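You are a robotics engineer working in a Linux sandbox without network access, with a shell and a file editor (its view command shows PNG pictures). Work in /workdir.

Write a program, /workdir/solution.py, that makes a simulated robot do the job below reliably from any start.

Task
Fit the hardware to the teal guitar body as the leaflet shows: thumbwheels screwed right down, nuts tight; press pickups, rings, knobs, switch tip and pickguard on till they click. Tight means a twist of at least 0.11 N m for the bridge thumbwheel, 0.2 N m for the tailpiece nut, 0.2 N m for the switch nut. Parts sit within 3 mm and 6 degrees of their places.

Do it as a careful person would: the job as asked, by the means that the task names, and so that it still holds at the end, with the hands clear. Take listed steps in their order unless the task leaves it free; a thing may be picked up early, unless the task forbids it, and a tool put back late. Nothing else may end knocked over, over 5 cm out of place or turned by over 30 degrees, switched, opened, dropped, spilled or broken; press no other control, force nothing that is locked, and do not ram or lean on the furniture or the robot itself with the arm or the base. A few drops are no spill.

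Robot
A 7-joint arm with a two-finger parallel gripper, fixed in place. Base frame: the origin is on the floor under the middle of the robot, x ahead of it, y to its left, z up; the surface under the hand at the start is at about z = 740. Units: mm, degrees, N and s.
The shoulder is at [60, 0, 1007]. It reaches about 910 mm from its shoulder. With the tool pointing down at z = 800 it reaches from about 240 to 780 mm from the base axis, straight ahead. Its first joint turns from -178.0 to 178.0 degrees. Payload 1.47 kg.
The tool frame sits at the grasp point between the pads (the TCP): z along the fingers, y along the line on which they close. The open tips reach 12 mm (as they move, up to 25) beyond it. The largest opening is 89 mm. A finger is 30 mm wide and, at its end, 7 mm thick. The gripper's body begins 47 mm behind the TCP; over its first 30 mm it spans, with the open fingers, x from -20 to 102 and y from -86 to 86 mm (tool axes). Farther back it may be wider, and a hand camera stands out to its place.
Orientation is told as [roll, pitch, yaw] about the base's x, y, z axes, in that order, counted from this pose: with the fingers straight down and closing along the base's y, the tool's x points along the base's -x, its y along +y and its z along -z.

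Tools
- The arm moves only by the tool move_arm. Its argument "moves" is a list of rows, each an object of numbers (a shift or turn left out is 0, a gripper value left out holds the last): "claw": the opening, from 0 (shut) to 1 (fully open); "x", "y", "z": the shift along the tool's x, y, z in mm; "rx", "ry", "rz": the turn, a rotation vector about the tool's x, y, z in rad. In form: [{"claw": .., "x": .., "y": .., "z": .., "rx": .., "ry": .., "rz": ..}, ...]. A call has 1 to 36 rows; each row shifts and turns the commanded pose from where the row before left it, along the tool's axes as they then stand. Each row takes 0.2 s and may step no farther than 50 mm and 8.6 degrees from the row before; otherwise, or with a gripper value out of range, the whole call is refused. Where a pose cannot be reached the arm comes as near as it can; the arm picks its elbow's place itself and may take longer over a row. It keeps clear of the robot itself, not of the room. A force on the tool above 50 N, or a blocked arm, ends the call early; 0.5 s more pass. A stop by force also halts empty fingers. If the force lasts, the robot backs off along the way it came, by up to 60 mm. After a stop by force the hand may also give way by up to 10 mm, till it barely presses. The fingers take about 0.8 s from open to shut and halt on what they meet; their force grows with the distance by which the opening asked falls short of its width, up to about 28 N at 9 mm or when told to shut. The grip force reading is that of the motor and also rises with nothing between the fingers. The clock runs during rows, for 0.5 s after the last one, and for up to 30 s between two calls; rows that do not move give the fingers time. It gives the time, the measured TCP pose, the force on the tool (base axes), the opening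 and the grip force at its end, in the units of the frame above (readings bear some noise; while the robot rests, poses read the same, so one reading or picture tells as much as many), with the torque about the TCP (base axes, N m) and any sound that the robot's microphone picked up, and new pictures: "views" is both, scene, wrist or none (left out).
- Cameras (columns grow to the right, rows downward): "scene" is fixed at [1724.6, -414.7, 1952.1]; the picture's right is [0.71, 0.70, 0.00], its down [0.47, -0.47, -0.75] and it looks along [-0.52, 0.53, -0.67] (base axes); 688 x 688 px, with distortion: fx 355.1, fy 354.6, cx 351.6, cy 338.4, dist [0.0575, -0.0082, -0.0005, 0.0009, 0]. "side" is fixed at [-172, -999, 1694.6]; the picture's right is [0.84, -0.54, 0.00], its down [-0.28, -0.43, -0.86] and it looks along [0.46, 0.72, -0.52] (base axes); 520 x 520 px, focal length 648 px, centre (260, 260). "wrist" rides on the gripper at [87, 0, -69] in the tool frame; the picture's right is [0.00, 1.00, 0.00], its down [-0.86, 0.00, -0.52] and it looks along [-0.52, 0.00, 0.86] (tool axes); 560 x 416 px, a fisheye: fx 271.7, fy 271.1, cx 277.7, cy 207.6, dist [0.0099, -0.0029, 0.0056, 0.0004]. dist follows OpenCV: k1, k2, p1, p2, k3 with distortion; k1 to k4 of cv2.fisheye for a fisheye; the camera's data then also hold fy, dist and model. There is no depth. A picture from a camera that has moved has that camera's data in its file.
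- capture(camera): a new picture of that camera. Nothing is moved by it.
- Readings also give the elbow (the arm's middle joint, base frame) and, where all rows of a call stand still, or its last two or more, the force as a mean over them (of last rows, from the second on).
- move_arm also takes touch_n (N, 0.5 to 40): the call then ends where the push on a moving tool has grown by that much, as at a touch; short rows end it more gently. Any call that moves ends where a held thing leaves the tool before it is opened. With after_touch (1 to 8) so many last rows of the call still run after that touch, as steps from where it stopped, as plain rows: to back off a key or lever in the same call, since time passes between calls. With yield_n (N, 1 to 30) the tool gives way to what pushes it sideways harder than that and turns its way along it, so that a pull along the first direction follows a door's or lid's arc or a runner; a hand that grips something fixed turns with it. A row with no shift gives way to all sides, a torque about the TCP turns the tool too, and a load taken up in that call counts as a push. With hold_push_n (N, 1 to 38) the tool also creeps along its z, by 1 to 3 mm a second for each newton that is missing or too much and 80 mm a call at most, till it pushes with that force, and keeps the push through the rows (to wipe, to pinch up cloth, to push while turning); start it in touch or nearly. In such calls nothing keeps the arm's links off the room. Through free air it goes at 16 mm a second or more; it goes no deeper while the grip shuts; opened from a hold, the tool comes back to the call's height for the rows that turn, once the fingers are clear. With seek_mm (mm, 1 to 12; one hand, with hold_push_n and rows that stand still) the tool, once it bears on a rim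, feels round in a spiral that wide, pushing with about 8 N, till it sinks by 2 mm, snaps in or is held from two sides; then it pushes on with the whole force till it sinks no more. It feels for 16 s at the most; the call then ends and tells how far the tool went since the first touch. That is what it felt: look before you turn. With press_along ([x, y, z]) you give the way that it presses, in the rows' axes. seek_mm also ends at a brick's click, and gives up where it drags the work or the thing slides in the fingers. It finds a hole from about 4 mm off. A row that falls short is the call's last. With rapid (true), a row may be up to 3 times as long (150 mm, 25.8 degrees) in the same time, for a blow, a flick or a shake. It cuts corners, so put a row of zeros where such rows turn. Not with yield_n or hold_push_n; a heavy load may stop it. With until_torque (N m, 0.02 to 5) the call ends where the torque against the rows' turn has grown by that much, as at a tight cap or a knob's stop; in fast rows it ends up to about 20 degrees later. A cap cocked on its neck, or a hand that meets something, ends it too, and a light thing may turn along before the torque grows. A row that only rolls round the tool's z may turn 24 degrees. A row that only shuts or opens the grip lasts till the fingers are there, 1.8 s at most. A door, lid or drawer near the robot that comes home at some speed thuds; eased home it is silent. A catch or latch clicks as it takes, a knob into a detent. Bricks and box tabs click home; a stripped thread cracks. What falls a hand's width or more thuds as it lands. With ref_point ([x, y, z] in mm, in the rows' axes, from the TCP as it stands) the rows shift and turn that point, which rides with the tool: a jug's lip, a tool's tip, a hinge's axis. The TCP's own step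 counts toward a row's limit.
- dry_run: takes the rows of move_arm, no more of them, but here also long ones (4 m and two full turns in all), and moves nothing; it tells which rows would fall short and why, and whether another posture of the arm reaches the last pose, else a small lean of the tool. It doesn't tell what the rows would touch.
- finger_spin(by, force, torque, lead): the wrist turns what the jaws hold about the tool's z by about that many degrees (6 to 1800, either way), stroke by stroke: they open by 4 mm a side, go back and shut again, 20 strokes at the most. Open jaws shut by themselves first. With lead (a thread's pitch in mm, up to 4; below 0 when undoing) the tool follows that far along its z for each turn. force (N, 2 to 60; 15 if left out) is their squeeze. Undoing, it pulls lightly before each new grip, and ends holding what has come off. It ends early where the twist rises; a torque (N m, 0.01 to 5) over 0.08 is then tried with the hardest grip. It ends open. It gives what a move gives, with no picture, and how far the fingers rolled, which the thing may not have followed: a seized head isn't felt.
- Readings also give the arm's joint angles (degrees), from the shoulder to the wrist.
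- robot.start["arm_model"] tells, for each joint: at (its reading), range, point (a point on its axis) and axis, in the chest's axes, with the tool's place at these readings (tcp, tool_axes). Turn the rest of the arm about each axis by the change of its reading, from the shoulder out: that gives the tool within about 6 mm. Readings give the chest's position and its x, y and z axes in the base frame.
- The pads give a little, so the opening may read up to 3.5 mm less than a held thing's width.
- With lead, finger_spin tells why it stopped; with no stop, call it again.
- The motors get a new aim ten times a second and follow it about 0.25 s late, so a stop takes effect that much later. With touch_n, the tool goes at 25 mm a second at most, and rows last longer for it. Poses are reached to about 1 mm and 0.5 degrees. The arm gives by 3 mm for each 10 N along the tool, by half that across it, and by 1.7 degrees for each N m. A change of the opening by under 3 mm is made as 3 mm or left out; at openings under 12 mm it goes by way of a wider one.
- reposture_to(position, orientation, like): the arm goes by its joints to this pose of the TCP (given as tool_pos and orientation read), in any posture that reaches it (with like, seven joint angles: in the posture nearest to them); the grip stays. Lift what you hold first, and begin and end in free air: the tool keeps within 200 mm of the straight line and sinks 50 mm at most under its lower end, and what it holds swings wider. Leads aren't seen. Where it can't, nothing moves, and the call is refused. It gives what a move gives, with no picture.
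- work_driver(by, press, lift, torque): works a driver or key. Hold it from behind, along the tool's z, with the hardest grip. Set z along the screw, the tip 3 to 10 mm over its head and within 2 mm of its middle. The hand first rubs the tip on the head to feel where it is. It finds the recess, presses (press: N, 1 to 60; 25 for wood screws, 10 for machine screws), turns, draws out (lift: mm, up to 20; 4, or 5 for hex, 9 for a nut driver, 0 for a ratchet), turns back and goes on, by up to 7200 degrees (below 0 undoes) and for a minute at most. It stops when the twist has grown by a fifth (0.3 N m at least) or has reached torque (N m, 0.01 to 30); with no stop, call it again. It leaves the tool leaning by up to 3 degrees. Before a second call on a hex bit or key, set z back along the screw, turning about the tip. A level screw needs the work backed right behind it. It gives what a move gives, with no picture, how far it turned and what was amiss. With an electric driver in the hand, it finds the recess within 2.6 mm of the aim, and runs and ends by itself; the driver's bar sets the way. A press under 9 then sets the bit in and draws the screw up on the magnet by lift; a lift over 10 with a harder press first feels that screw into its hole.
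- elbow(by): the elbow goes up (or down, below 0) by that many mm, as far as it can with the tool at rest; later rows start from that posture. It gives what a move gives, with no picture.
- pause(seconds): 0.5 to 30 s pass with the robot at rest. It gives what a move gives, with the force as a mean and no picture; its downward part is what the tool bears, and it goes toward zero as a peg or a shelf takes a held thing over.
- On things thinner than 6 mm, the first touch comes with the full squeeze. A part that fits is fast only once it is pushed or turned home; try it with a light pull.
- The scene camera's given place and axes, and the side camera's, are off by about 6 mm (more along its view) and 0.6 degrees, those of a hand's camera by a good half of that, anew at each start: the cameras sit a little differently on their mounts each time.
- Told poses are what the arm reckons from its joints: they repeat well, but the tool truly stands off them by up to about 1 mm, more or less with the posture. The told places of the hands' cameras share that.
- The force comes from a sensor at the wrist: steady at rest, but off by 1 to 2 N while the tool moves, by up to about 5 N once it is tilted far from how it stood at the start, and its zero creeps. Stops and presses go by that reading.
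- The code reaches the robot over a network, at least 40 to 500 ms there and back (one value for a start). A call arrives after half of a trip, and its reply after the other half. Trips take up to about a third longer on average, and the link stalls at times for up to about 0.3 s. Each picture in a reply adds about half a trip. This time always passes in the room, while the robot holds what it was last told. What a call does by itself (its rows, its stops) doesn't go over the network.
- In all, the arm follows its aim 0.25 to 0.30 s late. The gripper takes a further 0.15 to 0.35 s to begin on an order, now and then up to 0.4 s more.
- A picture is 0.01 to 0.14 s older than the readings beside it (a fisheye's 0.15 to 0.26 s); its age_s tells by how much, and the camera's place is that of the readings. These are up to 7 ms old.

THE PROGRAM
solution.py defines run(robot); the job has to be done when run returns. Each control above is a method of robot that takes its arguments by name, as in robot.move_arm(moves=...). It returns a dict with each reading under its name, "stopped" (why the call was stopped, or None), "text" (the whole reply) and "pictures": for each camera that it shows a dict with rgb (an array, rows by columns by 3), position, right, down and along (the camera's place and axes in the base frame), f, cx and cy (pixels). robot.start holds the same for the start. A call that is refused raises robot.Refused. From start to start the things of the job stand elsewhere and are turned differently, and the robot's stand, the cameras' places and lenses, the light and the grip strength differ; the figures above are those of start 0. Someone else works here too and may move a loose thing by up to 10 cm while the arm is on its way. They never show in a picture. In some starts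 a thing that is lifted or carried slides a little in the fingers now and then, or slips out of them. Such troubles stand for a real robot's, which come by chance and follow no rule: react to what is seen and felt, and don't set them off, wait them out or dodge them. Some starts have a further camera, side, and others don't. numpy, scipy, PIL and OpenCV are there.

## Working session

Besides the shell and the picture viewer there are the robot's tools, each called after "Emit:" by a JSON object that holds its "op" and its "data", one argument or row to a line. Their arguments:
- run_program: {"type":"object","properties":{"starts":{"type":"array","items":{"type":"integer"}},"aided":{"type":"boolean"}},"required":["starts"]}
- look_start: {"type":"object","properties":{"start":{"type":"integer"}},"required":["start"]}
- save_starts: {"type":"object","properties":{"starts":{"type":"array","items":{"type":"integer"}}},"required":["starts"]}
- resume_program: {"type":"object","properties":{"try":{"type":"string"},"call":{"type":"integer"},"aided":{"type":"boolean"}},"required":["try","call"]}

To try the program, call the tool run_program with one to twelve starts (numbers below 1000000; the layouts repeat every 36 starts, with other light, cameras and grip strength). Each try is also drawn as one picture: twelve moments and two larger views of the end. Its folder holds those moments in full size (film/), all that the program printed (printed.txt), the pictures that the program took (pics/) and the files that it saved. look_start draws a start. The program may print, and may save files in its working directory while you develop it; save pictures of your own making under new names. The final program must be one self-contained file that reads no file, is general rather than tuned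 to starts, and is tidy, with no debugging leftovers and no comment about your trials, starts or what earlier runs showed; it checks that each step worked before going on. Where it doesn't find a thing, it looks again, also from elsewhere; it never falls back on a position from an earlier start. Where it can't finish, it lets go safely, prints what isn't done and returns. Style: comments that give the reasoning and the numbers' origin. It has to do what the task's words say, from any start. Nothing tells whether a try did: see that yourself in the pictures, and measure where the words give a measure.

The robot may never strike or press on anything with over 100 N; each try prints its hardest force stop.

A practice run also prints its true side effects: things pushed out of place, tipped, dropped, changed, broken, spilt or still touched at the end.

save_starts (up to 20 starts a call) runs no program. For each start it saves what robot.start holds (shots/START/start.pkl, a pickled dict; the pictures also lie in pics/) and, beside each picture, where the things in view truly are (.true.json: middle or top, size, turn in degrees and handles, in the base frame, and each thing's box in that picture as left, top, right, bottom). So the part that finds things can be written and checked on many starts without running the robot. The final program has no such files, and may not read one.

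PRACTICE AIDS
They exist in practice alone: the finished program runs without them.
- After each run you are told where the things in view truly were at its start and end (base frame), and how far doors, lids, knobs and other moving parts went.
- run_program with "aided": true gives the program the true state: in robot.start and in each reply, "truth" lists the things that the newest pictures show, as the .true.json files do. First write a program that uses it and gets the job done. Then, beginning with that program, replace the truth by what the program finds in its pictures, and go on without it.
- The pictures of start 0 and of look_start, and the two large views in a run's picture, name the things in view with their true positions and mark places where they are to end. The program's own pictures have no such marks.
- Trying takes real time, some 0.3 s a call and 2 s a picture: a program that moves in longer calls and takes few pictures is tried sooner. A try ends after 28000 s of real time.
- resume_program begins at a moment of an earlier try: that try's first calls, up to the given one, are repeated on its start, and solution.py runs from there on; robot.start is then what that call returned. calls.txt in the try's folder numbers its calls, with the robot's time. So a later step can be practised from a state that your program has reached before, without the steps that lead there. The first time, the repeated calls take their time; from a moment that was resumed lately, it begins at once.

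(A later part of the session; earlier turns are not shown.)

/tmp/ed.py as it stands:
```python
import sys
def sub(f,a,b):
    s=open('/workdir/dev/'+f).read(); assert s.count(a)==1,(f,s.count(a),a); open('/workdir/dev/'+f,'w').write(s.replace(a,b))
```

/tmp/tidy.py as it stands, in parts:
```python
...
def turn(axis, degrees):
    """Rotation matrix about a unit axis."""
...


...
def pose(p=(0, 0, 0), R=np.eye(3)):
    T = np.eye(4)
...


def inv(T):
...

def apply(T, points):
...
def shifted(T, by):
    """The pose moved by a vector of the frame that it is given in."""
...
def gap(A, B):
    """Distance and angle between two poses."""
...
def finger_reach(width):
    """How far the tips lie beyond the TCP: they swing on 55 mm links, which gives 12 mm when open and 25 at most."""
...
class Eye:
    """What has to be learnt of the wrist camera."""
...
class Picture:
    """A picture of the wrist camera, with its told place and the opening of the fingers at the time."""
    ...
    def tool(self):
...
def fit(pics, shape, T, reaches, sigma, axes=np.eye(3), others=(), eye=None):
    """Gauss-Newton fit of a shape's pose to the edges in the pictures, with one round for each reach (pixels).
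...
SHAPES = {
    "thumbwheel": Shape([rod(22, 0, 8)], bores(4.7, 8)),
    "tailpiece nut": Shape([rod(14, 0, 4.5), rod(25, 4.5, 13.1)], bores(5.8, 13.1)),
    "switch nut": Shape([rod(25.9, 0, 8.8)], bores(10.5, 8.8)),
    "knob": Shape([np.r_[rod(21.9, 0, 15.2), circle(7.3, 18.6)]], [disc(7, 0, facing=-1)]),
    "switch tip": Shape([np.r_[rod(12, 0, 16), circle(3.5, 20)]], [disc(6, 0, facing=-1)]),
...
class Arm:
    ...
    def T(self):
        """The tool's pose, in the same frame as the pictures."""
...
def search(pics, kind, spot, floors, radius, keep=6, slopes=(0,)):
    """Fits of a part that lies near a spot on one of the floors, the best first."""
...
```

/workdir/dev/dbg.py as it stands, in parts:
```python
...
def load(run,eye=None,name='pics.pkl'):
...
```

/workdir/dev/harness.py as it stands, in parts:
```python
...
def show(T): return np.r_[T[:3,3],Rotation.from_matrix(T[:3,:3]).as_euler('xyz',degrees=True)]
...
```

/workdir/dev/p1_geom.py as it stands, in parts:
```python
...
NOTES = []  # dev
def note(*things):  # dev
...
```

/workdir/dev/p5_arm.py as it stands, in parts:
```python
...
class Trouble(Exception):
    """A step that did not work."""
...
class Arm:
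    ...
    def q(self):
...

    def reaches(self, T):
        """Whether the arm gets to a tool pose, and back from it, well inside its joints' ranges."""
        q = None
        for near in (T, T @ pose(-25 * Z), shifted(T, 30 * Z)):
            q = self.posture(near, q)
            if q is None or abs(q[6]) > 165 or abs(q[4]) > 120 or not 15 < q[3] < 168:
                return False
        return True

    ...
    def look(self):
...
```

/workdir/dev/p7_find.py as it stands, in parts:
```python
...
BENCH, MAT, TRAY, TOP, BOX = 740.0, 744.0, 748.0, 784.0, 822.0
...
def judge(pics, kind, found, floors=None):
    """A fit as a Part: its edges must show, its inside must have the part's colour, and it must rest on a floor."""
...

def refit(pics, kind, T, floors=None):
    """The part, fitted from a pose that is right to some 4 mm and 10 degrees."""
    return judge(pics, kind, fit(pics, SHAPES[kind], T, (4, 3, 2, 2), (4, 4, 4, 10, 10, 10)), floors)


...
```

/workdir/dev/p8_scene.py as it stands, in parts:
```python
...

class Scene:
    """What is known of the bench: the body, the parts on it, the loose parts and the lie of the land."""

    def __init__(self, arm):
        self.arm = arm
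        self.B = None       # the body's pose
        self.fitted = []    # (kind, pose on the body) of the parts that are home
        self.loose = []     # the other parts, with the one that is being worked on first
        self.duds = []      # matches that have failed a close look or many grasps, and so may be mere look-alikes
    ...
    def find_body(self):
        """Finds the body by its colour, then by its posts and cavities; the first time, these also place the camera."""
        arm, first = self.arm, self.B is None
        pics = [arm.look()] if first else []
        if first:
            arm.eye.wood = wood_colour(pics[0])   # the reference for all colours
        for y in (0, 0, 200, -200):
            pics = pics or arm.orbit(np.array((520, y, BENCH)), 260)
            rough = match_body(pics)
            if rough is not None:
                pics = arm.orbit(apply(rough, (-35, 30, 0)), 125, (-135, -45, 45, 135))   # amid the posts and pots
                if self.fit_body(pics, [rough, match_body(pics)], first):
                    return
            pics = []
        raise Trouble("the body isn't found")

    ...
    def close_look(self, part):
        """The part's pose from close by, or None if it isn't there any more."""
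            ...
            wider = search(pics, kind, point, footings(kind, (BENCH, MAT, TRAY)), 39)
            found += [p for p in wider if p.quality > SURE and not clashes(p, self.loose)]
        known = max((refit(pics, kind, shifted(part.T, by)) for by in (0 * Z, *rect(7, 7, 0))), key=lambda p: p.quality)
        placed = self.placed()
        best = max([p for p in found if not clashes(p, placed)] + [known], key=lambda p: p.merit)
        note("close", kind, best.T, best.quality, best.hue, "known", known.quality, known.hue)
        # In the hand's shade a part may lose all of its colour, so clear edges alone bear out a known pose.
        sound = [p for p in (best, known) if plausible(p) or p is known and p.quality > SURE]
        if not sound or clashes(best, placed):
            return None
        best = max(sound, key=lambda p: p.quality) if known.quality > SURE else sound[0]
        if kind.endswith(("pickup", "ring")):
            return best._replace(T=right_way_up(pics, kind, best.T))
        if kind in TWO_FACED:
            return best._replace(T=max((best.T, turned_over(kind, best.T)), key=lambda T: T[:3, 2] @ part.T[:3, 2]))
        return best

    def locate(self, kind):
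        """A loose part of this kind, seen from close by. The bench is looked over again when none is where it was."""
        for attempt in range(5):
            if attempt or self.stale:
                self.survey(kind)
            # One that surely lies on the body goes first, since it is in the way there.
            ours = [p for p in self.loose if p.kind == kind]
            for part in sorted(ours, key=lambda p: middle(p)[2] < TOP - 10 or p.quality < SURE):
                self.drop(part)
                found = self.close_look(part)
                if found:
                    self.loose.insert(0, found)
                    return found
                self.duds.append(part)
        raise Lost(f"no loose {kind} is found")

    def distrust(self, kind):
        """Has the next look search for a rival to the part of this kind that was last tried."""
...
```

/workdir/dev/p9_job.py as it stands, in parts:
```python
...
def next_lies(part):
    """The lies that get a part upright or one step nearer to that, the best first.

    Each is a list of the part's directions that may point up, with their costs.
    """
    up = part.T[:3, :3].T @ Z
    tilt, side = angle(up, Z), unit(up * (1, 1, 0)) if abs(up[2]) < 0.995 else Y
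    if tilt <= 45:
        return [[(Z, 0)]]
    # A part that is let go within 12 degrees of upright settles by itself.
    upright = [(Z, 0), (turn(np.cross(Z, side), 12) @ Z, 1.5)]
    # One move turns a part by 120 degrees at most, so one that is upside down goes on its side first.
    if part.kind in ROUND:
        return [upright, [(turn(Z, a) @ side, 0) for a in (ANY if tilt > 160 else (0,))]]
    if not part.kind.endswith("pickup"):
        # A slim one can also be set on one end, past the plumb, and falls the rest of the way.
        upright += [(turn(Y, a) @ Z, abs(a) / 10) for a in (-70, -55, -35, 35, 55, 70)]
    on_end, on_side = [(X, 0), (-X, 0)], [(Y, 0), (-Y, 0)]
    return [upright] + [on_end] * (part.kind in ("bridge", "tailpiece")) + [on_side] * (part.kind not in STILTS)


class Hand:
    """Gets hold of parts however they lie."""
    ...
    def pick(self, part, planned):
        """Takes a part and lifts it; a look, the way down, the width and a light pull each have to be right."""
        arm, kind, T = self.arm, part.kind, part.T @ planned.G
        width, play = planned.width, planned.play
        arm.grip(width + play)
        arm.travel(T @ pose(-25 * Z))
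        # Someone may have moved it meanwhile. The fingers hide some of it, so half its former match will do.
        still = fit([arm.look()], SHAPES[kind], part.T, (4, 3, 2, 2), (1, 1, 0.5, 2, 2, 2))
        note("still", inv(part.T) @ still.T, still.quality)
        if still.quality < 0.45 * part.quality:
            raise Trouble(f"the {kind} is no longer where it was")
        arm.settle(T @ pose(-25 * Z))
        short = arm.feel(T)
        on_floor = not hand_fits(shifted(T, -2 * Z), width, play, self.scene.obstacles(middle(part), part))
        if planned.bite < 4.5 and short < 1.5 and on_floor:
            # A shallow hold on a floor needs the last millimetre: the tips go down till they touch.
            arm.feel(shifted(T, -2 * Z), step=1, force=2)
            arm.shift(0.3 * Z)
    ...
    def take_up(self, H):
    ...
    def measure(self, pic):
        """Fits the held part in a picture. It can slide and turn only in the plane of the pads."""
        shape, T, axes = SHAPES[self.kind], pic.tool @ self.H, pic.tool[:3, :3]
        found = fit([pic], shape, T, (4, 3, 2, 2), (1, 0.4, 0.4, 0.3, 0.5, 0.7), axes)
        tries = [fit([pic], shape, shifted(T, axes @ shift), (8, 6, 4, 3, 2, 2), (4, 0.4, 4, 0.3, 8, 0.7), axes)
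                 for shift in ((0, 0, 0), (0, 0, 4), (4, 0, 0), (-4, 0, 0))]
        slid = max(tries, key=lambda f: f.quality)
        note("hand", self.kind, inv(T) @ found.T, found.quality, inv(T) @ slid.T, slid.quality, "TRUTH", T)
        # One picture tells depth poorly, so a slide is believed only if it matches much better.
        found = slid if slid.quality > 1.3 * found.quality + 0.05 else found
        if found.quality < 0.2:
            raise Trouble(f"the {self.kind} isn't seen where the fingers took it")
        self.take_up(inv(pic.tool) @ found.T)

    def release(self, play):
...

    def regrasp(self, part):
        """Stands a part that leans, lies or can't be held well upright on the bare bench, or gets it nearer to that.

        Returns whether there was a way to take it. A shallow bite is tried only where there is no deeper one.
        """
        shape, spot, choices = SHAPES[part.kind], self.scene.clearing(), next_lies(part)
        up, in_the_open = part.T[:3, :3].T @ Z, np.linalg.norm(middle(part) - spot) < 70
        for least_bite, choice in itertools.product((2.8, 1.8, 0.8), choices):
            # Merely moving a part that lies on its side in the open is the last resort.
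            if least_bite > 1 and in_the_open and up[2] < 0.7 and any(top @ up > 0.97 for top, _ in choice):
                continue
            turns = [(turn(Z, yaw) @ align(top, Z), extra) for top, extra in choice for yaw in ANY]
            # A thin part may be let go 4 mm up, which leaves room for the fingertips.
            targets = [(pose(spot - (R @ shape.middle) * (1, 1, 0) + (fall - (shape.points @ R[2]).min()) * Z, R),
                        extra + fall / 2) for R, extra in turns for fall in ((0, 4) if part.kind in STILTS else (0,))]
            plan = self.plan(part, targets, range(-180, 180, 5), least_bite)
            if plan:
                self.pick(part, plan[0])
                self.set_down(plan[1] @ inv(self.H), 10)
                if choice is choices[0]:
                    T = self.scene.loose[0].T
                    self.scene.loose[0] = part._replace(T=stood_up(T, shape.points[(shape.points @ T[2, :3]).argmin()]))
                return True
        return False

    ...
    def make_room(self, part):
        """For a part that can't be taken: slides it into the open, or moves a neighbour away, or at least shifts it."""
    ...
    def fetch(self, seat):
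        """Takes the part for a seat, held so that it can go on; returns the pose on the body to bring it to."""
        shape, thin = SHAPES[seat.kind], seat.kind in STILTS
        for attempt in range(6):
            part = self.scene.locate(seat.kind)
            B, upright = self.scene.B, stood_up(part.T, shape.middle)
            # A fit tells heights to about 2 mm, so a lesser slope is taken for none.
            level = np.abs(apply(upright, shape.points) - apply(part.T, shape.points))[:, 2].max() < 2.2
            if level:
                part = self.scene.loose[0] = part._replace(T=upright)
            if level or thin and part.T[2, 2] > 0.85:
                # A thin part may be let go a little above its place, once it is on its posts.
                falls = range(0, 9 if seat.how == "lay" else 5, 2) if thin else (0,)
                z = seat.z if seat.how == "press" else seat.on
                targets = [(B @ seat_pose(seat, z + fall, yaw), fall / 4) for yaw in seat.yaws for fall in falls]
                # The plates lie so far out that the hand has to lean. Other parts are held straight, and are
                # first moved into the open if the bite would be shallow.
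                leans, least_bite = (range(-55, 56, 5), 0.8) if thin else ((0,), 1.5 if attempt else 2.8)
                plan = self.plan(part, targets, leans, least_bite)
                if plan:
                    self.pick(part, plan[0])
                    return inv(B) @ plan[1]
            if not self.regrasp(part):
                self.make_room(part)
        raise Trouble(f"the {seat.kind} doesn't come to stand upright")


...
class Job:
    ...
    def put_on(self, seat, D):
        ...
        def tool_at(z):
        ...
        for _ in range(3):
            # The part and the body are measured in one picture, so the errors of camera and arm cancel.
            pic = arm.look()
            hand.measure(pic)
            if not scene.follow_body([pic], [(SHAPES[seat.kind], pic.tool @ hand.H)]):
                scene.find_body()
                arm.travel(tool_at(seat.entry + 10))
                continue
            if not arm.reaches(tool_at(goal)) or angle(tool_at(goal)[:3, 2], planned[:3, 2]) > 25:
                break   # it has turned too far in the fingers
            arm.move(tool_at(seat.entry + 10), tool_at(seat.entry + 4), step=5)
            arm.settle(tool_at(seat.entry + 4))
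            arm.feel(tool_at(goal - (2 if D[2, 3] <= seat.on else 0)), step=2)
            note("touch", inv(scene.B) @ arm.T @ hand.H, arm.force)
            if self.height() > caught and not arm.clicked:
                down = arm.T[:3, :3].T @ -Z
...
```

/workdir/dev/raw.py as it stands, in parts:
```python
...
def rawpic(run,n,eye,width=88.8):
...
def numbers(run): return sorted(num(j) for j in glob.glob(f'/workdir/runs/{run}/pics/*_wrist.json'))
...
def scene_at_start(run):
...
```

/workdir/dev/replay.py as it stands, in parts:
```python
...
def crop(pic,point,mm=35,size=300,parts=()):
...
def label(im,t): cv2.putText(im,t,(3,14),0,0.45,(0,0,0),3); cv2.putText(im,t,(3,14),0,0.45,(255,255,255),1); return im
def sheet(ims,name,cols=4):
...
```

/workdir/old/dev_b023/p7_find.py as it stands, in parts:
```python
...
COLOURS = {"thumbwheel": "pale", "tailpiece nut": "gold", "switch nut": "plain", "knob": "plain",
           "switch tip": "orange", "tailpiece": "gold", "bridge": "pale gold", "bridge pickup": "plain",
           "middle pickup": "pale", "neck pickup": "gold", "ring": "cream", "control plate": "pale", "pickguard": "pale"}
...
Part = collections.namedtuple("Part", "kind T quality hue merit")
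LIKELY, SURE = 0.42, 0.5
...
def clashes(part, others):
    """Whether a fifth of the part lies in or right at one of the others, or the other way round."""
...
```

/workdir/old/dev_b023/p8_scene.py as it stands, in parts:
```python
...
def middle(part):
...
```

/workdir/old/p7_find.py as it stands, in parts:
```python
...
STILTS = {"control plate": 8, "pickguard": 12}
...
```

View /workdir/v/a.png

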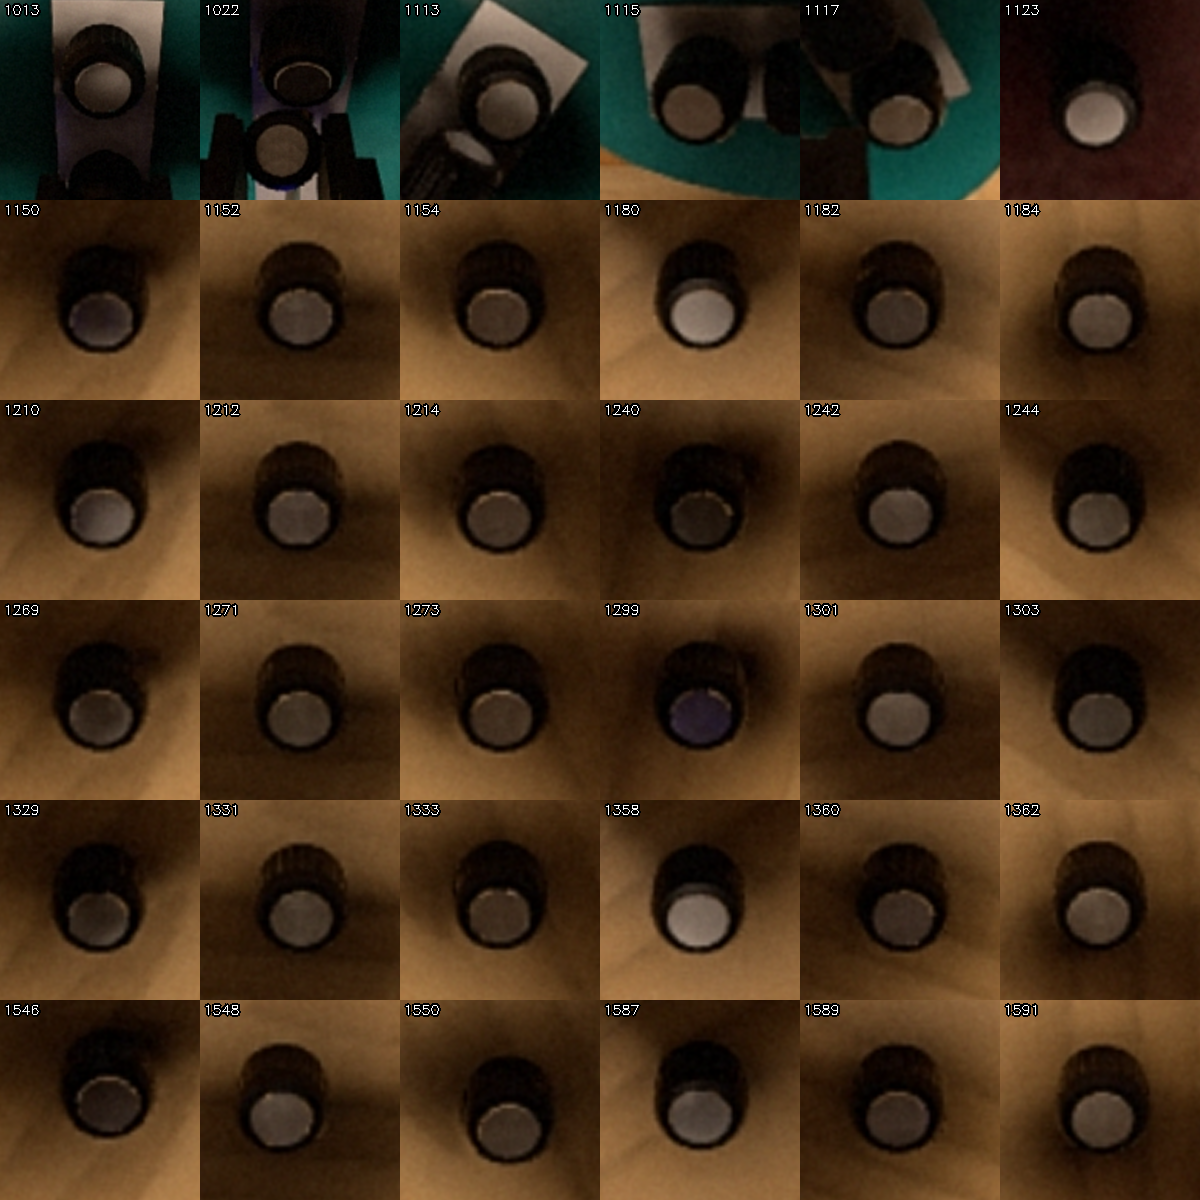

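```bash
cd /workdir/dev; cat > /tmp/a.py <<'E'
from raw import *
run='032_start2035'; sc=scene_at_start(run); eye=sc.arm.eye
ims=[]
for n in (971,1013,1022,1566):
    p=rawpic(run,n,eye,22); ims.append(label(crop(p,apply(p.tool,(0,0,15)),40,300),str(n))); print(n,fmt(p.tool))
for n in (991,993,995,1001): 
    p=rawpic(run,n,eye,22); ims.append(label(crop(p,np.array((599,316,757.)),40,300),str(n))); print(n,fmt(p.tool))
pot=apply(sc.B,(-94,77,18))
for n in (1113,1115,1117,1525): ims.append(label(crop(rawpic(run,n,eye,22),pot,40,300),str(n)))
sheet(ims,'a',4)
E
python - < /tmp/a.py; sed -n 975,1090p ../runs/032_start2035/calls.txt | awk '{printf "%s:%s:%s ", $1,$2,substr($4,1,4)}'
```

```text
971 (570.0 43.6 838.0 -179.8 -0.1 89.7)
1013 (570.1 4.1 837.4 179.3 -0.1 90.5)
1022 (565.6 21.4 835.4 -178.8 10.1 91.3)
1566 (569.7 4.3 837.9 -180.0 -0.0 90.6)
991 (598.7 316.6 853.8 180.0 0.1 150.4)
993 (598.3 316.5 853.6 -179.6 -0.1 30.6)
995 (598.5 316.1 853.2 -179.8 0.1 -89.3)
1001 (598.8 316.2 799.5 179.7 0.4 141.6)
975:2399.9:move 976:2401.4:move 977:2402.8:move 978:2404.3:move 979:2405.7:move 980:2407.1:move 981:2408.6:move 982:2410.0:move 983:2411.4:move 984:2412.9:move 985:2414.3:move 986:2415.8:move 987:2417.2:move 988:2418.6:move 989:2420.1:move 990:2421.5:move 991:2423.0:move 992:2425.0:move 993:2427.0:move 994:2428.9:move 995:2430.1:move 996:2432.3:repo 997:2433.8:move 998:2436.0:move 999:2437.5:move 1000:2438.9:move 1001:2440.3:move 1002:2443.4:move 1003:2444.8:move 1004:2446.2:move 1005:2447.6:move 1006:2449.1:move 1007:2450.5:move 1008:2451.9:move 1009:2453.4:move 1010:2454.8:move 1011:2456.2:move 1012:2457.7:move 1013:2459.1:move 1014:2460.6:move 1015:2462.0:move 1016:2463.4:move 1017:2464.9:move 1018:2466.3:move 1019:2467.7:move 1020:2469.2:move 1021:2470.9:move 1022:2472.9:move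 1023:2474.8:move 1024:2475.8:move 1025:2476.9:repo 1026:2478.3:move 1027:2480.0:move 1028:2481.4:move 1029:2484.5:move 1030:2485.9:move 1031:2487.4:move 1032:2488.8:move 1033:2490.2:move 1034:2491.7:move 1035:2493.1:move 1036:2494.6:move 1037:2496.0:move 1038:2497.4:move 1039:2498.9:move 1040:2500.3:move 1041:2501.8:move 1042:2503.2:move 1043:2504.6:move 1044:2506.1:move 1045:2507.5:move 1046:2508.9:move 1047:2510.4:move 1048:2511.6:move 1049:2513.6:move 1050:2515.5:move 1051:2517.3:move 1052:2520.7:repo 1053:2522.1:move 1054:2522.4:capt 1055:2525.0:move 1056:2525.3:capt 1057:2527.9:move 1058:2528.2:capt 1059:2530.6:repo 1060:2532.0:move 1061:2533.4:move 1062:2533.7:capt 1063:2536.3:move 1064:2536.7:capt 1065:2539.2:move 1066:2539.5:capt 1067:2543.1:move 1068:2544.1:move 1069:2546.0:repo 1070:2547.2:move 1071:2550.7:move 1072:2551.0:capt 1073:2552.6:move 1074:2554.0:move 1075:2555.5:move 1076:2557.9:move 1077:2560.0:move 1078:2562.2:move 1079:2563.4:move 1080:2565.8:repo 1081:2567.0:move 1082:2571.2:move 1083:2574.0:move 1084:2575.3:move 1085:2577.3:move 1086:2579.1:move 1087:2580.4:move 1088:2582.0:repo 1089:2583.4:move 1090:2584.9:move 
```

View /workdir/v/a.png

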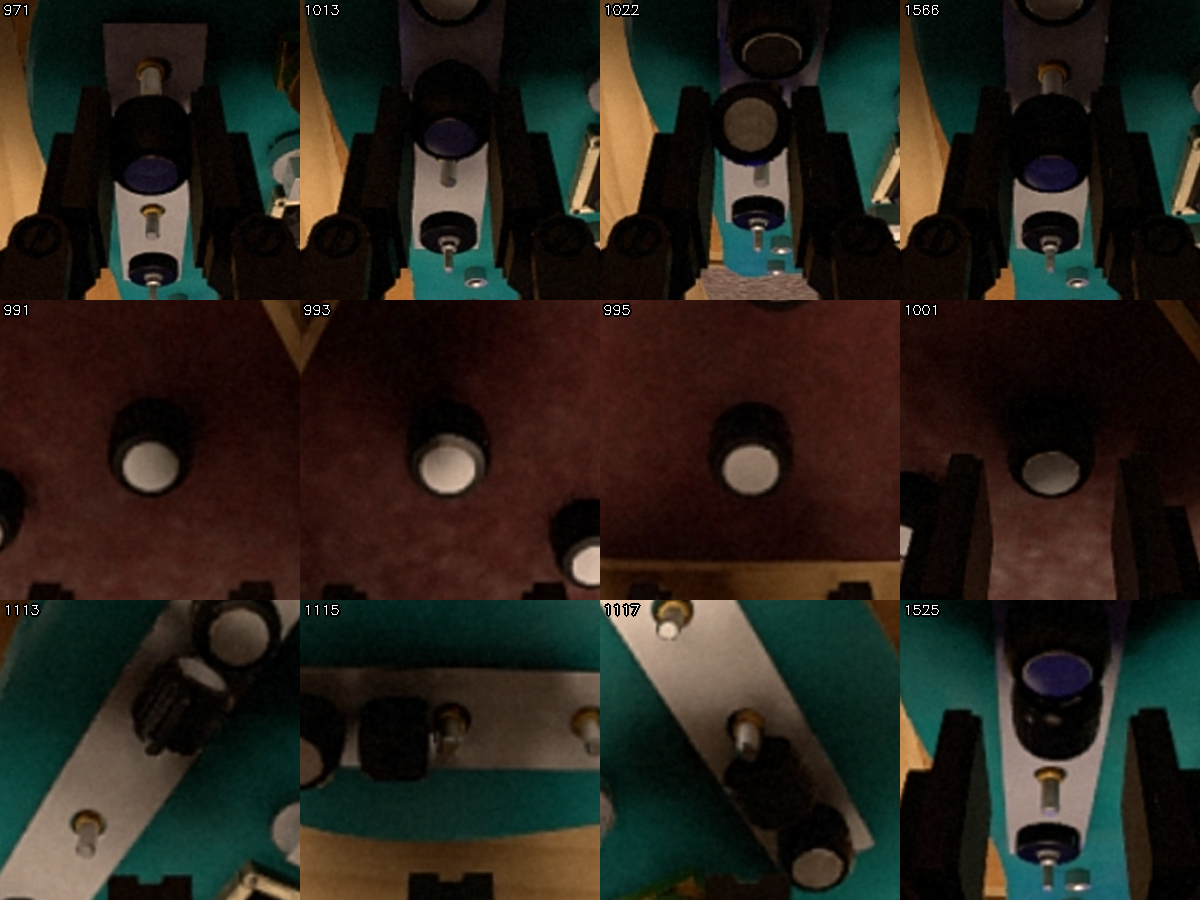

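```bash
cd /workdir/dev; cat > /tmp/a.py <<'E'
from raw import *
run='032_start2035'; sc=scene_at_start(run); eye=sc.arm.eye
shape=SHAPES['knob']
p=rawpic(run,971,eye,22)
H0=pose((0,0,finger_reach(22)+1.5),np.diag([-1.,1,-1]))
f=fit([p],shape,p.tool@H0,(8,6,4,3,2,2),(4,.4,4,.3,8,.7),p.tool[:3,:3]); H0=inv(p.tool)@f.T; print('ref',fmt(H0),f.quality)
ims=[]
for n in (1013,1022):
    p=rawpic(run,n,eye,22); axes=p.tool[:3,:3]; T=p.tool@H0
    found = fit([p], shape, T, (4, 3, 2, 2), (1, 0.4, 0.4, 0.3, 0.5, 0.7), axes); print(n,'found',fmt(inv(p.tool)@found.T),'%.2f'%found.quality)
    res=[]
    for shift in ((0, 0, 0), (0, 0, 4), (4, 0, 0), (-4, 0, 0),(0,0,8),(0,0,12),(8,0,0),(4,0,8)):
        f=fit([p], shape, shifted(T, axes @ shift), (8, 6, 4, 3, 2, 2), (4, 0.4, 4, 0.3, 8, 0.7), axes); print('   ',shift,fmt(inv(p.tool)@f.T),'%.2f'%f.quality); res.append(f)
    ims.append(crop(p,apply(p.tool,(0,0,20)),30,400,[('knob',max(res[:4],key=lambda f:f.quality).T)]))
    ims.append(crop(p,apply(p.tool,(0,0,20)),30,400,[('knob',max(res,key=lambda f:f.quality).T)]))
sheet(ims,'a',2)
E
python - < /tmp/a.py; grep -h " hand " ../runs/02[5-9]_*/log.txt ../runs/03[01]_*/log.txt | python -c "
import sys,re
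for l in sys.stdin:
    m=re.search(r'TRUTH \[(.*?)\] (\S+)',l)
    if m and (max(abs(float(v)) for v in m[1].split())>2.5): print(l.strip()[:200])
"
```

```text
ref (1.8 0.3 22.4 180.0 2.9 -180.0) 0.5801818306975743
1013 found (2.1 0.6 22.4 179.9 2.9 -180.0) 0.20
    (0, 0, 0) (1.6 0.6 25.9 179.9 -4.6 180.0) 0.24
    (0, 0, 4) (1.5 0.3 25.9 180.0 -1.1 -180.0) 0.29
    (4, 0, 0) (6.8 0.4 22.4 180.0 -4.5 -180.0) 0.24
    (-4, 0, 0) (-6.7 0.8 22.8 179.9 2.7 -180.0) 0.32
    (0, 0, 8) (4.7 0.2 33.9 180.0 -16.2 -180.0) 0.45
    (0, 0, 12) (5.8 0.4 31.6 180.0 -0.5 -180.0) 0.53
    (8, 0, 0) (13.6 0.4 19.9 180.0 -1.0 -180.0) 0.27
    (4, 0, 8) (6.3 0.4 31.1 180.0 -0.4 -180.0) 0.53
1022 found (1.0 0.4 22.3 179.9 2.9 -180.0) 0.29
    (0, 0, 0) (0.2 0.3 22.9 179.9 3.5 -180.0) 0.31
    (0, 0, 4) (0.9 -0.0 28.1 180.0 -0.9 -180.0) 0.40
    (4, 0, 0) (6.8 0.7 21.5 179.9 0.8 -180.0) 0.33
    (-4, 0, 0) (-0.9 0.3 24.1 179.9 -3.2 -180.0) 0.26
    (0, 0, 8) (-1.1 0.1 36.1 180.0 -6.2 -180.0) 0.41
    (0, 0, 12) (-1.4 0.2 34.7 180.0 11.9 180.0) 0.47
    (8, 0, 0) (8.2 0.2 28.7 180.0 -9.6 -180.0) 0.40
    (4, 0, 8) (2.0 -0.0 31.9 180.0 9.3 180.0) 0.38
#575 t1530 hand ring (0.1 0.3 0.8 -1.2 0.0 -0.0) 0.35 (0.1 -0.1 -2.8 0.1 0.1 -0.0) 0.75 TRUTH [0.5 -1.7 -3.2] 0
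#729 t1869 hand ring (-0.1 -0.4 -0.6 -0.4 0.1 -0.3) 0.24 (1.5 -2.1 2.1 -2.5 0.4 0.9) 0.61 TRUTH [1.7 0.6 5.0] 4
#738 t1898 hand ring (0.3 -0.3 0.5 -0.3 -0.1 -0.6) 0.65 (0.3 -0.2 0.5 -0.3 -0.1 -0.6) 0.65 TRUTH [-0.2 2.2 3.7] 1
#1275 t2915 hand control plate (0.8 -0.1 -1.2 -0.0 -0.3 0.0) 0.65 (0.9 -0.2 -3.1 -0.0 1.1 -0.1) 0.79 TRUTH [0.3 1.0 -3.3] 1
#667 t1547 hand middle pickup (0.2 0.2 -0.2 -0.0 -0.1 -0.7) 0.34 (0.8 0.1 -3.4 -0.0 -0.1 -0.4) 0.66 TRUTH [-1.3 0.0 -4.0] 0
#895 t1900 hand ring (0.8 -0.3 -1.1 -0.1 -1.1 -0.4) 0.43 (-0.5 -0.0 -3.0 -0.1 -0.1 0.2) 0.69 TRUTH [-0.2 0.6 -2.8] 0
#810 t1925 hand neck pickup (0.4 -0.3 -0.4 0.2 -0.0 -0.3) 0.21 (-0.1 0.1 -4.2 0.0 0.4 0.0) 0.65 TRUTH [0.2 0.5 -5.4] 0
#220 t581 hand tailpiece (0.6 -0.1 -0.5 -0.0 0.5 -0.4) 0.51 (1.0 -0.0 -1.1 -0.0 0.3 -0.3) 0.51 TRUTH [0.1 1.0 -10.4] 180
#230 t613 hand tailpiece (0.1 0.1 -0.2 0.0 -0.2 0.2) 0.48 (0.4 0.2 -0.5 0.0 -0.4 0.2) 0.49 TRUTH [0.2 0.5 -9.3] 180
#239 t632 hand tailpiece (0.1 0.1 -0.1 -0.0 0.1 0.1) 0.50 (0.1 0.1 -0.2 -0.0 0.0 0.1) 0.49 TRUTH [0.1 1.0 -9.1] 180
#617 t1421 hand ring (0.8 0.0 -0.8 0.1 -1.0 0.5) 0.32 (-0.2 -0.1 -3.8 -0.0 0.1 -0.3) 0.61 TRUTH [0.7 -0.2 -4.8] 0
#571 t1506 hand middle pickup (0.6 0.1 -0.3 0.0 -0.0 -0.3) 0.29 (0.7 0.1 -3.4 -0.0 -1.0 -0.4) 0.61 TRUTH [-0.0 0.5 -4.8] 1
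#685 t1686 hand ring (0.7 0.8 -0.7 0.1 0.1 -0.6) 0.53 (-0.1 -0.8 -2.5 -0.3 0.0 -0.8) 0.67 TRUTH [-0.3 0.4 -2.9] 0
```

View /workdir/v/a.png

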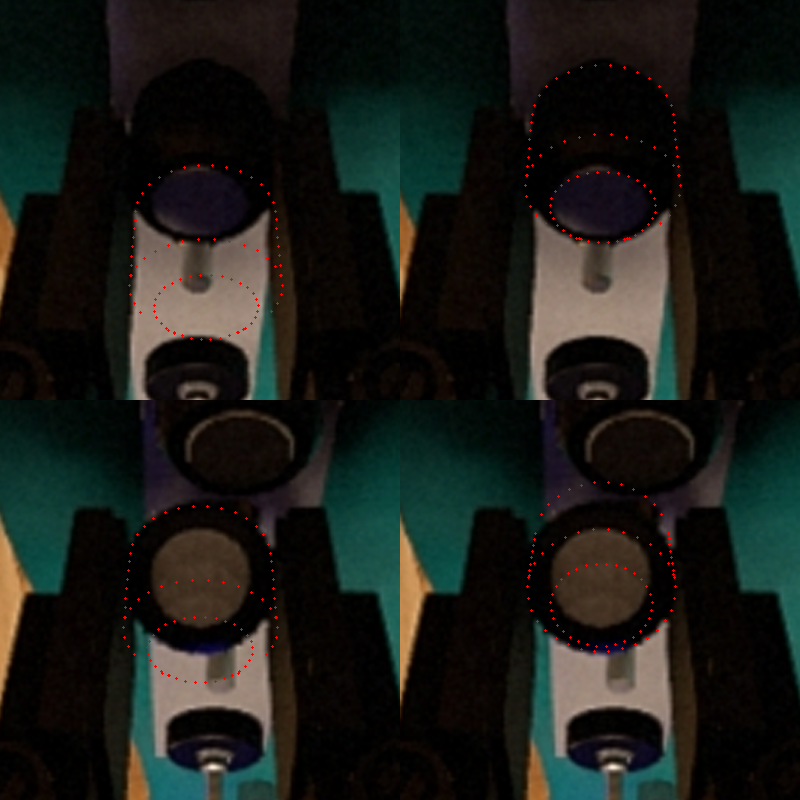

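```bash
cd /workdir/dev; cat > /tmp/a.py <<'E'
from raw import *
for run in ('032_start2032','032_start2035','032_start2037'):
    eye=Eye(); out=[]
    for n in numbers(run):
        d=json.load(open(f'/workdir/runs/{run}/pics/{n:03d}_wrist.json')); d['rgb']=None; T=Picture(d,20,eye).tool
        if T[2,3]<850 and n>1: out.append('%d[%d %d %d y%d]'%(n,*T[:3,3],show(T)[5]))
    print(run,*out); print()
E
python - < /tmp/a.py
```

```text
032_start2032 68[534 264 846 y-91] 70[535 263 846 y28] 73[534 264 846 y149] 80[534 264 799 y94] 90[626 -1 841 y90] 124[533 327 849 y-85] 126[533 327 849 y34] 129[533 326 849 y154] 135[535 326 799 y91] 147[700 -1 841 y90] 189[719 228 798 y89] 200[662 47 842 y0] 250[687 373 802 y129] 272[400 0 849 y0] 281[399 10 791 y-90] 293[664 -1 842 y0] 303[655 0 837 y0] 312[656 0 838 y0] 346[400 20 791 y-90] 358[663 -2 842 y0] 378[640 264 849 y-95] 380[640 264 849 y24] 383[640 264 849 y144] 389[641 264 801 y90] 400[621 48 844 y90] 449[640 326 800 y39] 460[704 46 843 y0] 508[518 -439 810 y75] 517[663 -50 830 y0] 562[615 -381 795 y15] 580[399 3 849 y-119] 582[400 3 849 y0] 584[400 3 849 y120] 590[400 3 802 y0] 601[661 -107 831 y0] 646[482 -527 796 y94] 665[399 0 849 y-120] 667[399 0 849 y0] 669[400 0 848 y120] 676[400 0 801 y-149] 687[663 -164 830 y-179] 726[660 -352 849 y89] 728[661 -352 849 y-30] 730[661 -352 848 y-150] 736[661 -353 788 y178] 747[661 -49 824 y90] 787[425 -335 848 y77] 789[425 -334 848 y-42] 791[425 -334 847 y-162] 797[425 -335 789 y-79] 808[662 -164 832 y179] 852[767 248 803 y-89] 864[569 -28 845 y-89] 884[502 195 849 y143] 886[502 196 849 y23] 888[502 195 848 y-96] 895[482 197 793 y178] 914[399 -1 848 y-119] 916[400 0 848 y0] 918[399 0 849 y120] 924[400 0 790 y39] 934[568 -90 846 y90] 973[602 214 799 y88] 998[331 190 791 y-114] 1009[567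 40 838 y90] 1032[516 372 849 y38] 1040[517 389 793 y-90] 1060[399 0 849 y-119] 1062[400 0 849 y0] 1064[400 0 849 y120] 1070[400 0 790 y-111] 1081[568 0 838 y89] 1155[641 284 798 y40] 1166[569 -38 837 y89] 1186[684 155 849 y133] 1190[684 155 849 y-106] 1196[688 144 797 y114] 1214[681 154 849 y134] 1218[682 155 849 y-105] 1232[448 153 849 y-98] 1234[448 153 849 y21] 1236[448 153 848 y141] 1283[657 138 849 y132] 1285[656 137 849 y12] 1287[656 137 849 y-107] 1303[657 153 849 y-105] 1305[658 152 848 y14] 1307[658 152 848 y134] 1354[651 137 849 y133] 1356[651 137 849 y13] 1358[651 137 849 y-106] 1364[647 153 793 y152] 1396[385 -29 785 y66] 1428[398 -117 791 y119] 1438[568 -90 847 y89] 1468[747 -399 799 y-94] 1481[583 -158 836 y-94]

032_start2035 67[534 265 847 y-90] 69[534 265 846 y29] 72[534 265 846 y149] 79[534 265 798 y90] 93[626 0 841 y90] 124[578 367 849 y-84] 126[578 367 849 y35] 128[578 368 849 y155] 135[577 391 794 y90] 156[401 0 848 y-119] 158[400 0 848 y0] 161[401 0 849 y120] 167[400 0 790 y89] 179[701 0 842 y89] 214[719 230 798 y-90] 225[663 48 841 y0] 254[682 305 798 y-89] 265[665 0 841 y0] 295[640 327 800 y41] 306[622 48 843 y90] 358[682 203 800 y-63] 364[682 203 849 y-101] 366[682 203 848 y18] 368[682 203 849 y137] 427[672 290 801 y40] 438[703 49 843 y0] 479[471 -321 849 y-157] 481[471 -320 849 y-37] 484[471 -321 848 y82] 490[471 -320 801 y-115] 501[665 -49 831 y0] 547[553 -367 786 y-65] 570[399 0 848 y120] 572[400 0 848 y0] 574[399 0 848 y-119] 580[399 0 802 y0] 591[663 -106 831 y0] 626[390 -477 849 y64] 628[390 -477 849 y-55] 630[390 -477 849 y-175] 636[390 -477 801 y-41] 647[662 -163 831 y-179] 681[658 -360 849 y88] 683[658 -360 849 y-31] 685[658 -360 849 y-151] 691[659 -360 788 y-30] 703[663 -49 825 y-90] 733[650 -460 849 y81] 735[650 -459 849 y-37] 737[650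 -460 849 y-157] 743[655 -470 800 y179] 763[399 0 845 y-120] 765[399 0 845 y0] 767[400 0 845 y119] 773[400 0 787 y-89] 784[664 -163 832 y-179] 799[399 0 846 y-120] 801[399 0 845 y0] 803[399 0 845 y120] 809[399 0 789 y-88] 820[663 -163 832 y-179] 861[766 250 802 y-89] 876[569 -28 844 y-89] 896[516 173 848 y140] 898[516 173 848 y20] 900[516 173 848 y-99] 907[516 173 799 y-114] 917[570 -89 845 y90] 950[350 218 849 y-83] 952[350 218 848 y37] 954[350 218 848 y157] 960[348 219 791 y-111] 971[570 43 838 y89] 1001[598 316 799 y141] 1013[570 4 837 y90] 1022[565 21 835 y91] 1131[592 264 799 y91] 1150[400 0 848 y119] 1152[400 0 848 y0] 1154[399 0 848 y-120] 1161[400 0 790 y95] 1180[400 119 849 y139] 1182[400 119 849 y19] 1184[400 119 849 y-100] 1190[401 119 790 y-132] 1210[399 0 849 y120] 1212[400 0 849 y0] 1220[400 0 791 y91] 1240[400 -120 849 y100] 1242[399 -120 849 y-19] 1244[400 -120 849 y-139] 1250[400 -120 790 y90] 1269[400 0 849 y120] 1271[400 0 848 y0] 1273[400 0 849 y-120] 1279[400 0 790 y89] 1299[399 -120 849 y100] 1303[399 -121 849 y-139] 1309[399 -121 791 y-167] 1329[400 0 849 y119] 1339[401 0 790 y89] 1358[399 120 849 y139] 1360[399 120 849 y19] 1362[399 120 849 y-100] 1368[399 119 791 y-134] 1387[399 -2 849 y119] 1389[400 -2 849 y0] 1391[400 -2 849 y-120] 1398[399 -1 790 y90] 1417[400 119 848 y139] 1419[400 119 848 y19] 1421[400 119 849 y-100] 1427[400 119 791 y91] 1446[400 -2 849 y119] 1448[400 -2 849 y0] 1450[399 -3 849 y-120] 1456[399 -2 791 y89] 1525[569 34 844 y91] 1546[399 -5 849 y119] 1548[400 -5 849 y0] 1550[400 -5 849 y-120] 1556[399 0 790 y90] 1566[569 4 837 y90] 1587[400 117 849 y139] 1589[400 117 849 y19] 1591[400 117 849 y-100] 1597[400 118 790 y89] 1608[570 -36 837 y90] 1636[640 203 799 y91] 1647[569 -88 845 y90] 1677[748 -395 798 y-94] 1690[583 -154 836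 y-94]

032_start2037 66[534 263 847 y-90] 68[534 263 847 y29] 71[534 263 847 y149] 78[535 264 798 y144] 92[627 -1 841 y89] 122[533 327 849 y-85] 124[533 327 848 y34] 127[533 327 849 y154] 133[533 326 800 y-116] 146[700 -2 842 y90] 177[684 186 849 y-103] 188[685 186 799 y-72] 199[663 47 842 y0] 223[683 302 849 y26] 225[682 303 849 y-93] 231[682 303 799 y90] 243[663 -2 842 y0] 275[641 264 802 y90] 286[622 49 844 y90] 326[640 325 849 y-90] 328[641 326 849 y29] 330[640 325 849 y149] 337[640 326 801 y93] 346[705 46 844 y0] 392[482 -415 796 y-36] 414[400 0 849 y0] 416[399 0 849 y119] 422[400 0 803 y0] 433[664 -50 830 y0] 468[470 -301 849 y84] 470[470 -301 849 y-36] 472[471 -301 849 y-155] 478[484 -319 790 y-52] 498[398 0 849 y-120] 500[399 0 848 y0] 502[399 0 848 y120] 508[399 0 803 y0] 519[662 -107 832 y0] 562[492 -505 796 y178] 582[400 0 849 y-120] 584[400 0 849 y0] 586[400 0 849 y119] 592[400 0 802 y-149] 603[663 -164 831 y179] 636[660 -380 849 y87] 638[660 -380 849 y-32] 640[660 -380 849 y-152] 646[661 -380 788 y90] 657[664 -50 824 y90] 704[655 -470 800 y0] 724[400 0 845 y-119] 726[400 0 846 y0] 728[400 1 846 y120] 734[401 0 788 y-90] 745[663 -165 832 y179] 760[399 0 846 y-119] 762[400 1 846 y0] 764[400 1 846 y119] 770[399 0 788 y-89] 781[664 -165 832 y-179] 825[767 248 803 y-90] 837[570 -29 845 y-90] 857[484 144 849 y138] 859[484 143 849 y18] 868[485 144 791 y92] 878[570 -91 846 y90] 904[375 220 849 y-85] 907[375 219 849 y34] 909[375 220 849 y154] 915[374 221 790 y-168] 926[570 41 837 y89] 951[413 344 849 y163] 955[413 343 849 y-75] 961[415 342 790 y-115] 972[570 2 836 y89] 1003[581 223 800 y87] 1014[569 -38 838 y89] 1046[714 303 801 y174] 1075[402 -41 779 y93] 1097[399 -119 849 y100] 1099[399 -119 849 y-19] 1101[399 -120 849 y-139] 1107[398 -119 791 y90] 1118[569 -92 848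 y89] 1148[748 -389 799 y-94] 1160[583 -147 836 y-93]
```

```bash
cd /workdir/dev; python - <<'E'
import pickle
print(pickle.load(open('/workdir/shots/0/start.pkl','rb'))['arm_model']['range'])
E
cat > /tmp/a.py <<'E'
from ed import sub
sub('p7_find.py','''def refit(pics,''','''def in_shade(part):
    """Whether a poor match may be down to the hand's shade, in which a black part on dark felt shows hardly an edge."""
    return COLOURS[part.kind] == "plain" and part.hue > 0.85


def refit(pics,''')
sub('p8_scene.py','''        if not sound or clashes(best, placed):
            return None
''','''        if not sound and in_shade(known) and part.quality > SURE:
            return part._replace(quality=known.quality)   # the look from higher up stands, till the fingers tell
        if not sound or clashes(best, placed):
            return None
''')
sub('p8_scene.py','''                self.duds.append(part)
        raise Lost''','''                self.duds.append(part)
                if on_the_body(part):
                    break   # it has rolled off, and has to be found before another goes on
        raise Lost''')
sub('p8_scene.py','''            for part in sorted(ours, key=lambda p: middle(p)[2] < TOP - 10 or p.quality < SURE):''','''            for part in sorted(ours, key=on_the_body, reverse=True):''')
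sub('p8_scene.py','''class Scene:''','''def on_the_body(part):
    return middle(part)[2] > TOP - 10 and part.quality > SURE


class Scene:''')
sub('p5_arm.py','''    def reaches(self, T):
        """Whether the arm gets to a tool pose, and back from it, well inside its joints' ranges."""''','''    def reaches(self, T, roll=165):
        """Whether the arm gets to a tool pose, and back from it, well inside its joints' ranges."""''')
sub('p5_arm.py','abs(q[6]) > 165 or','abs(q[6]) > roll or')
sub('p9_job.py','if not arm.reaches(tool_at(goal)) or','if not arm.reaches(tool_at(goal), roll=171) or')
sub('p9_job.py','''        still = fit([arm.look()], SHAPES[kind], part.T, (4, 3, 2, 2), (1, 1, 0.5, 2, 2, 2))
        note("still", inv(part.T) @ still.T, still.quality)
        if still.quality < 0.45 * part.quality:''','''        pics = [arm.look()]
        still = judge(pics, kind, fit(pics, SHAPES[kind], part.T, (4, 3, 2, 2), (1, 1, 0.5, 2, 2, 2)))
        note("still", inv(part.T) @ still.T, still.quality, still.hue)
        if still.quality < 0.45 * part.quality and not in_shade(still):''')
sub('p9_job.py','''        tries = [fit([pic], shape, shifted(T, axes @ shift), (8, 6, 4, 3, 2, 2), (4, 0.4, 4, 0.3, 8, 0.7), axes)
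                 for shift in ((0, 0, 0), (0, 0, 4), (4, 0, 0), (-4, 0, 0))]
        slid = max(tries, key=lambda f: f.quality)
''','''        # It slides under its weight, by up to the pads' depth; a post may push it aside or tip it.
        seeds = [shifted(T, axes @ shift) for shift in (0 * Z, 4 * Z, 8 * Z, 12 * Z, 4 * X, -4 * X)]
        pads = pic.tool @ pose(18 * Z)
        seeds += [pads @ pose(R=turn(Y, tip)) @ inv(pads) @ T for tip in (-40, -20, 20, 40)]
        slid = max((fit([pic], shape, seed, (8, 6, 4, 3, 2, 2), (4, 0.4, 4, 0.3, 8, 0.7), axes) for seed in seeds),
                   key=lambda f: f.quality)
''')
sub('p9_job.py','''        if found.quality < 0.2:
            raise Trouble(f"the {self.kind} isn't seen where the fingers took it")
        self.take_up(inv(pic.tool) @ found.T)
''','''        if found.quality < 0.3:
            raise Trouble(f"the {self.kind} isn't seen where the fingers took it")
        self.take_up(inv(pic.tool) @ found.T)
        # After a long slide the hold is too shallow and too uncertain to go on with.
        if np.any(np.greater(gap(T, found.T), (7, 15))):
            raise Trouble(f"the {self.kind} has slid too far in the fingers")
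''')
sub('p9_job.py','''    def regrasp(self, part):''','''    def regrasp(self, part, in_the_open=False):''')
sub('p9_job.py','''        up, in_the_open = part.T[:3, :3].T @ Z, np.linalg.norm(middle(part) - spot) < 70
''','''        up = part.T[:3, :3].T @ Z
''')
sub('p9_job.py','''        shape, thin = SHAPES[seat.kind], seat.kind in STILTS
''','''        shape, thin, in_the_open = SHAPES[seat.kind], seat.kind in STILTS, False
''')
sub('p9_job.py','''            if not self.regrasp(part):
                self.make_room(part)
''','''                if in_the_open:
                    # Nothing hems it in here, so what bars the way is at the seat, or is only thought to be there.
                    self.arm.bumps, self.scene.stale = [], True
                    raise Trouble(f"the way to the {seat.kind}'s seat is barred")
            in_the_open = self.regrasp(part, in_the_open)
            if not in_the_open:
                self.make_room(part)
''')
E
python - < /tmp/a.py
cat > /tmp/b.py <<'E'
from raw import *
NOTES.append(lambda *a:print('   ',*map(fmt,a[:6])))
class A: load=None
def trial(run,kind,w,ref,ns,H0):
    sc=scene_at_start(run); eye=sc.arm.eye; shape=SHAPES[kind]
    p=rawpic(run,ref,eye,w); f=max((fit([p],shape,p.tool@pose(s)@H0,(8,6,4,3,2,2),(4,.4,4,.3,2,.7),p.tool[:3,:3]) for s in (0*Z,3*Z,-3*Z)),key=lambda f:f.quality); H=inv(p.tool)@f.T; print(run,kind,'ref',fmt(H),'%.2f'%f.quality)
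    for n in ns:
        h=Hand(A(),sc); h.kind=kind; h.H=H; p=rawpic(run,n,eye,w); t=time.time()
        try: h.measure(p); print(n,'ok',fmt(h.H))
        except Trouble as e: print(n,e,fmt(h.H))
        ims.append(label(crop(p,apply(p.tool,(0,0,20)),55 if kind=='bridge' else 30,400,[(kind,p.tool@h.H)]),str(n)))
ims=[]
trial('032_start2035','knob',22,971,(1013,1022,1566),pose((0,0,finger_reach(22)+1.5),np.diag([-1.,1,-1])))
trial('032_start2032','bridge',14,358,(293,303,312),pose((0,0,finger_reach(14)-1),np.diag([-1.,1,-1])))
sheet(ims,'a',3)
run='032_start2028'; sc=scene_at_start(run); eye=sc.arm.eye
sc.arm.p=[rawpic(run,n,eye,40) for n in (834,836,838)]; r=sc.close_look(Part('switch nut',pose((485,303,748)),0.75)); print(r and (fmt(r.T),r.quality))
E
python - < /tmp/b.py
```

```text
[[-175.0, 175.0], [-116.0, 118.0], [-175.0, 175.0], [-3.0, 181.0], [-175.0, 175.0], [-95.0, 178.0], [-175.0, 175.0]]
    body (663.9 -73.5 784.0 0.1 0.1 0.3) 0.77 (88.6 0.4 -64.9 -31.3 0.1 90.0) (86.7 0.0 -69.4 -31.1 0.0 90.0)
032_start2035 knob ref (-1.1 0.1 26.2 -180.0 0.2 -180.0) 0.64
    hand knob (-0.1 0.1 0.0 -0.0 -0.0 -0.0) 0.17 (-6.4 0.2 -5.9 -0.0 0.7 -0.0) 0.53
1013 the knob has slid too far in the fingers (5.3 0.3 32.1 180.0 -0.5 -180.0)
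    hand knob (-0.1 -0.1 -0.1 0.0 0.0 -0.0) 0.26 (1.2 -0.0 -9.6 0.0 -11.3 0.0) 0.48
1022 the knob has slid too far in the fingers (-2.3 0.0 35.8 -180.0 11.5 180.0)
    hand knob (-0.2 0.0 -0.2 0.0 0.1 0.0) 0.59 (-1.0 0.0 2.9 0.0 -15.6 0.0) 0.58
1566 ok (-0.9 0.1 26.4 -180.0 0.2 180.0)
    body (663.4 -74.7 784.0 0.1 0.1 0.0) 0.78 (83.5 0.2 -68.2 -31.3 0.0 90.0) (86.7 0.0 -69.4 -31.1 0.0 90.0)
032_start2032 bridge ref (0.8 0.2 25.4 180.0 -1.1 179.9) 0.66
    hand bridge (0.8 -0.0 0.3 0.0 -0.4 0.1) 0.49 (1.5 -0.0 0.0 0.0 -1.7 0.2) 0.51
293 ok (0.0 0.2 25.1 180.0 -0.7 179.8)
    hand bridge (0.7 0.0 -0.0 0.0 0.3 -0.1) 0.44 (5.5 -0.0 -1.8 0.0 0.0 -0.0) 0.47
303 ok (0.1 0.3 25.4 180.0 -1.4 -180.0)
    hand bridge (0.5 0.1 0.1 0.0 0.2 -0.1) 0.46 (2.0 0.0 -0.1 -0.0 -2.9 0.0) 0.48
312 ok (0.3 0.3 25.3 180.0 -1.2 -179.9)
    body (614.5 26.4 784.0 0.2 0.2 -0.1) 0.73 (86.5 0.1 -69.1 -31.2 0.2 90.0) (86.7 0.0 -69.4 -31.1 0.0 90.0)
    close switch nut (486.0 303.5 747.9 5.8 2.6 -102.9) 0.37 1.00 known
('(485.0 303.0 748.0 0.0 0.0 0.0)', np.float64(0.36655096948088356))
```

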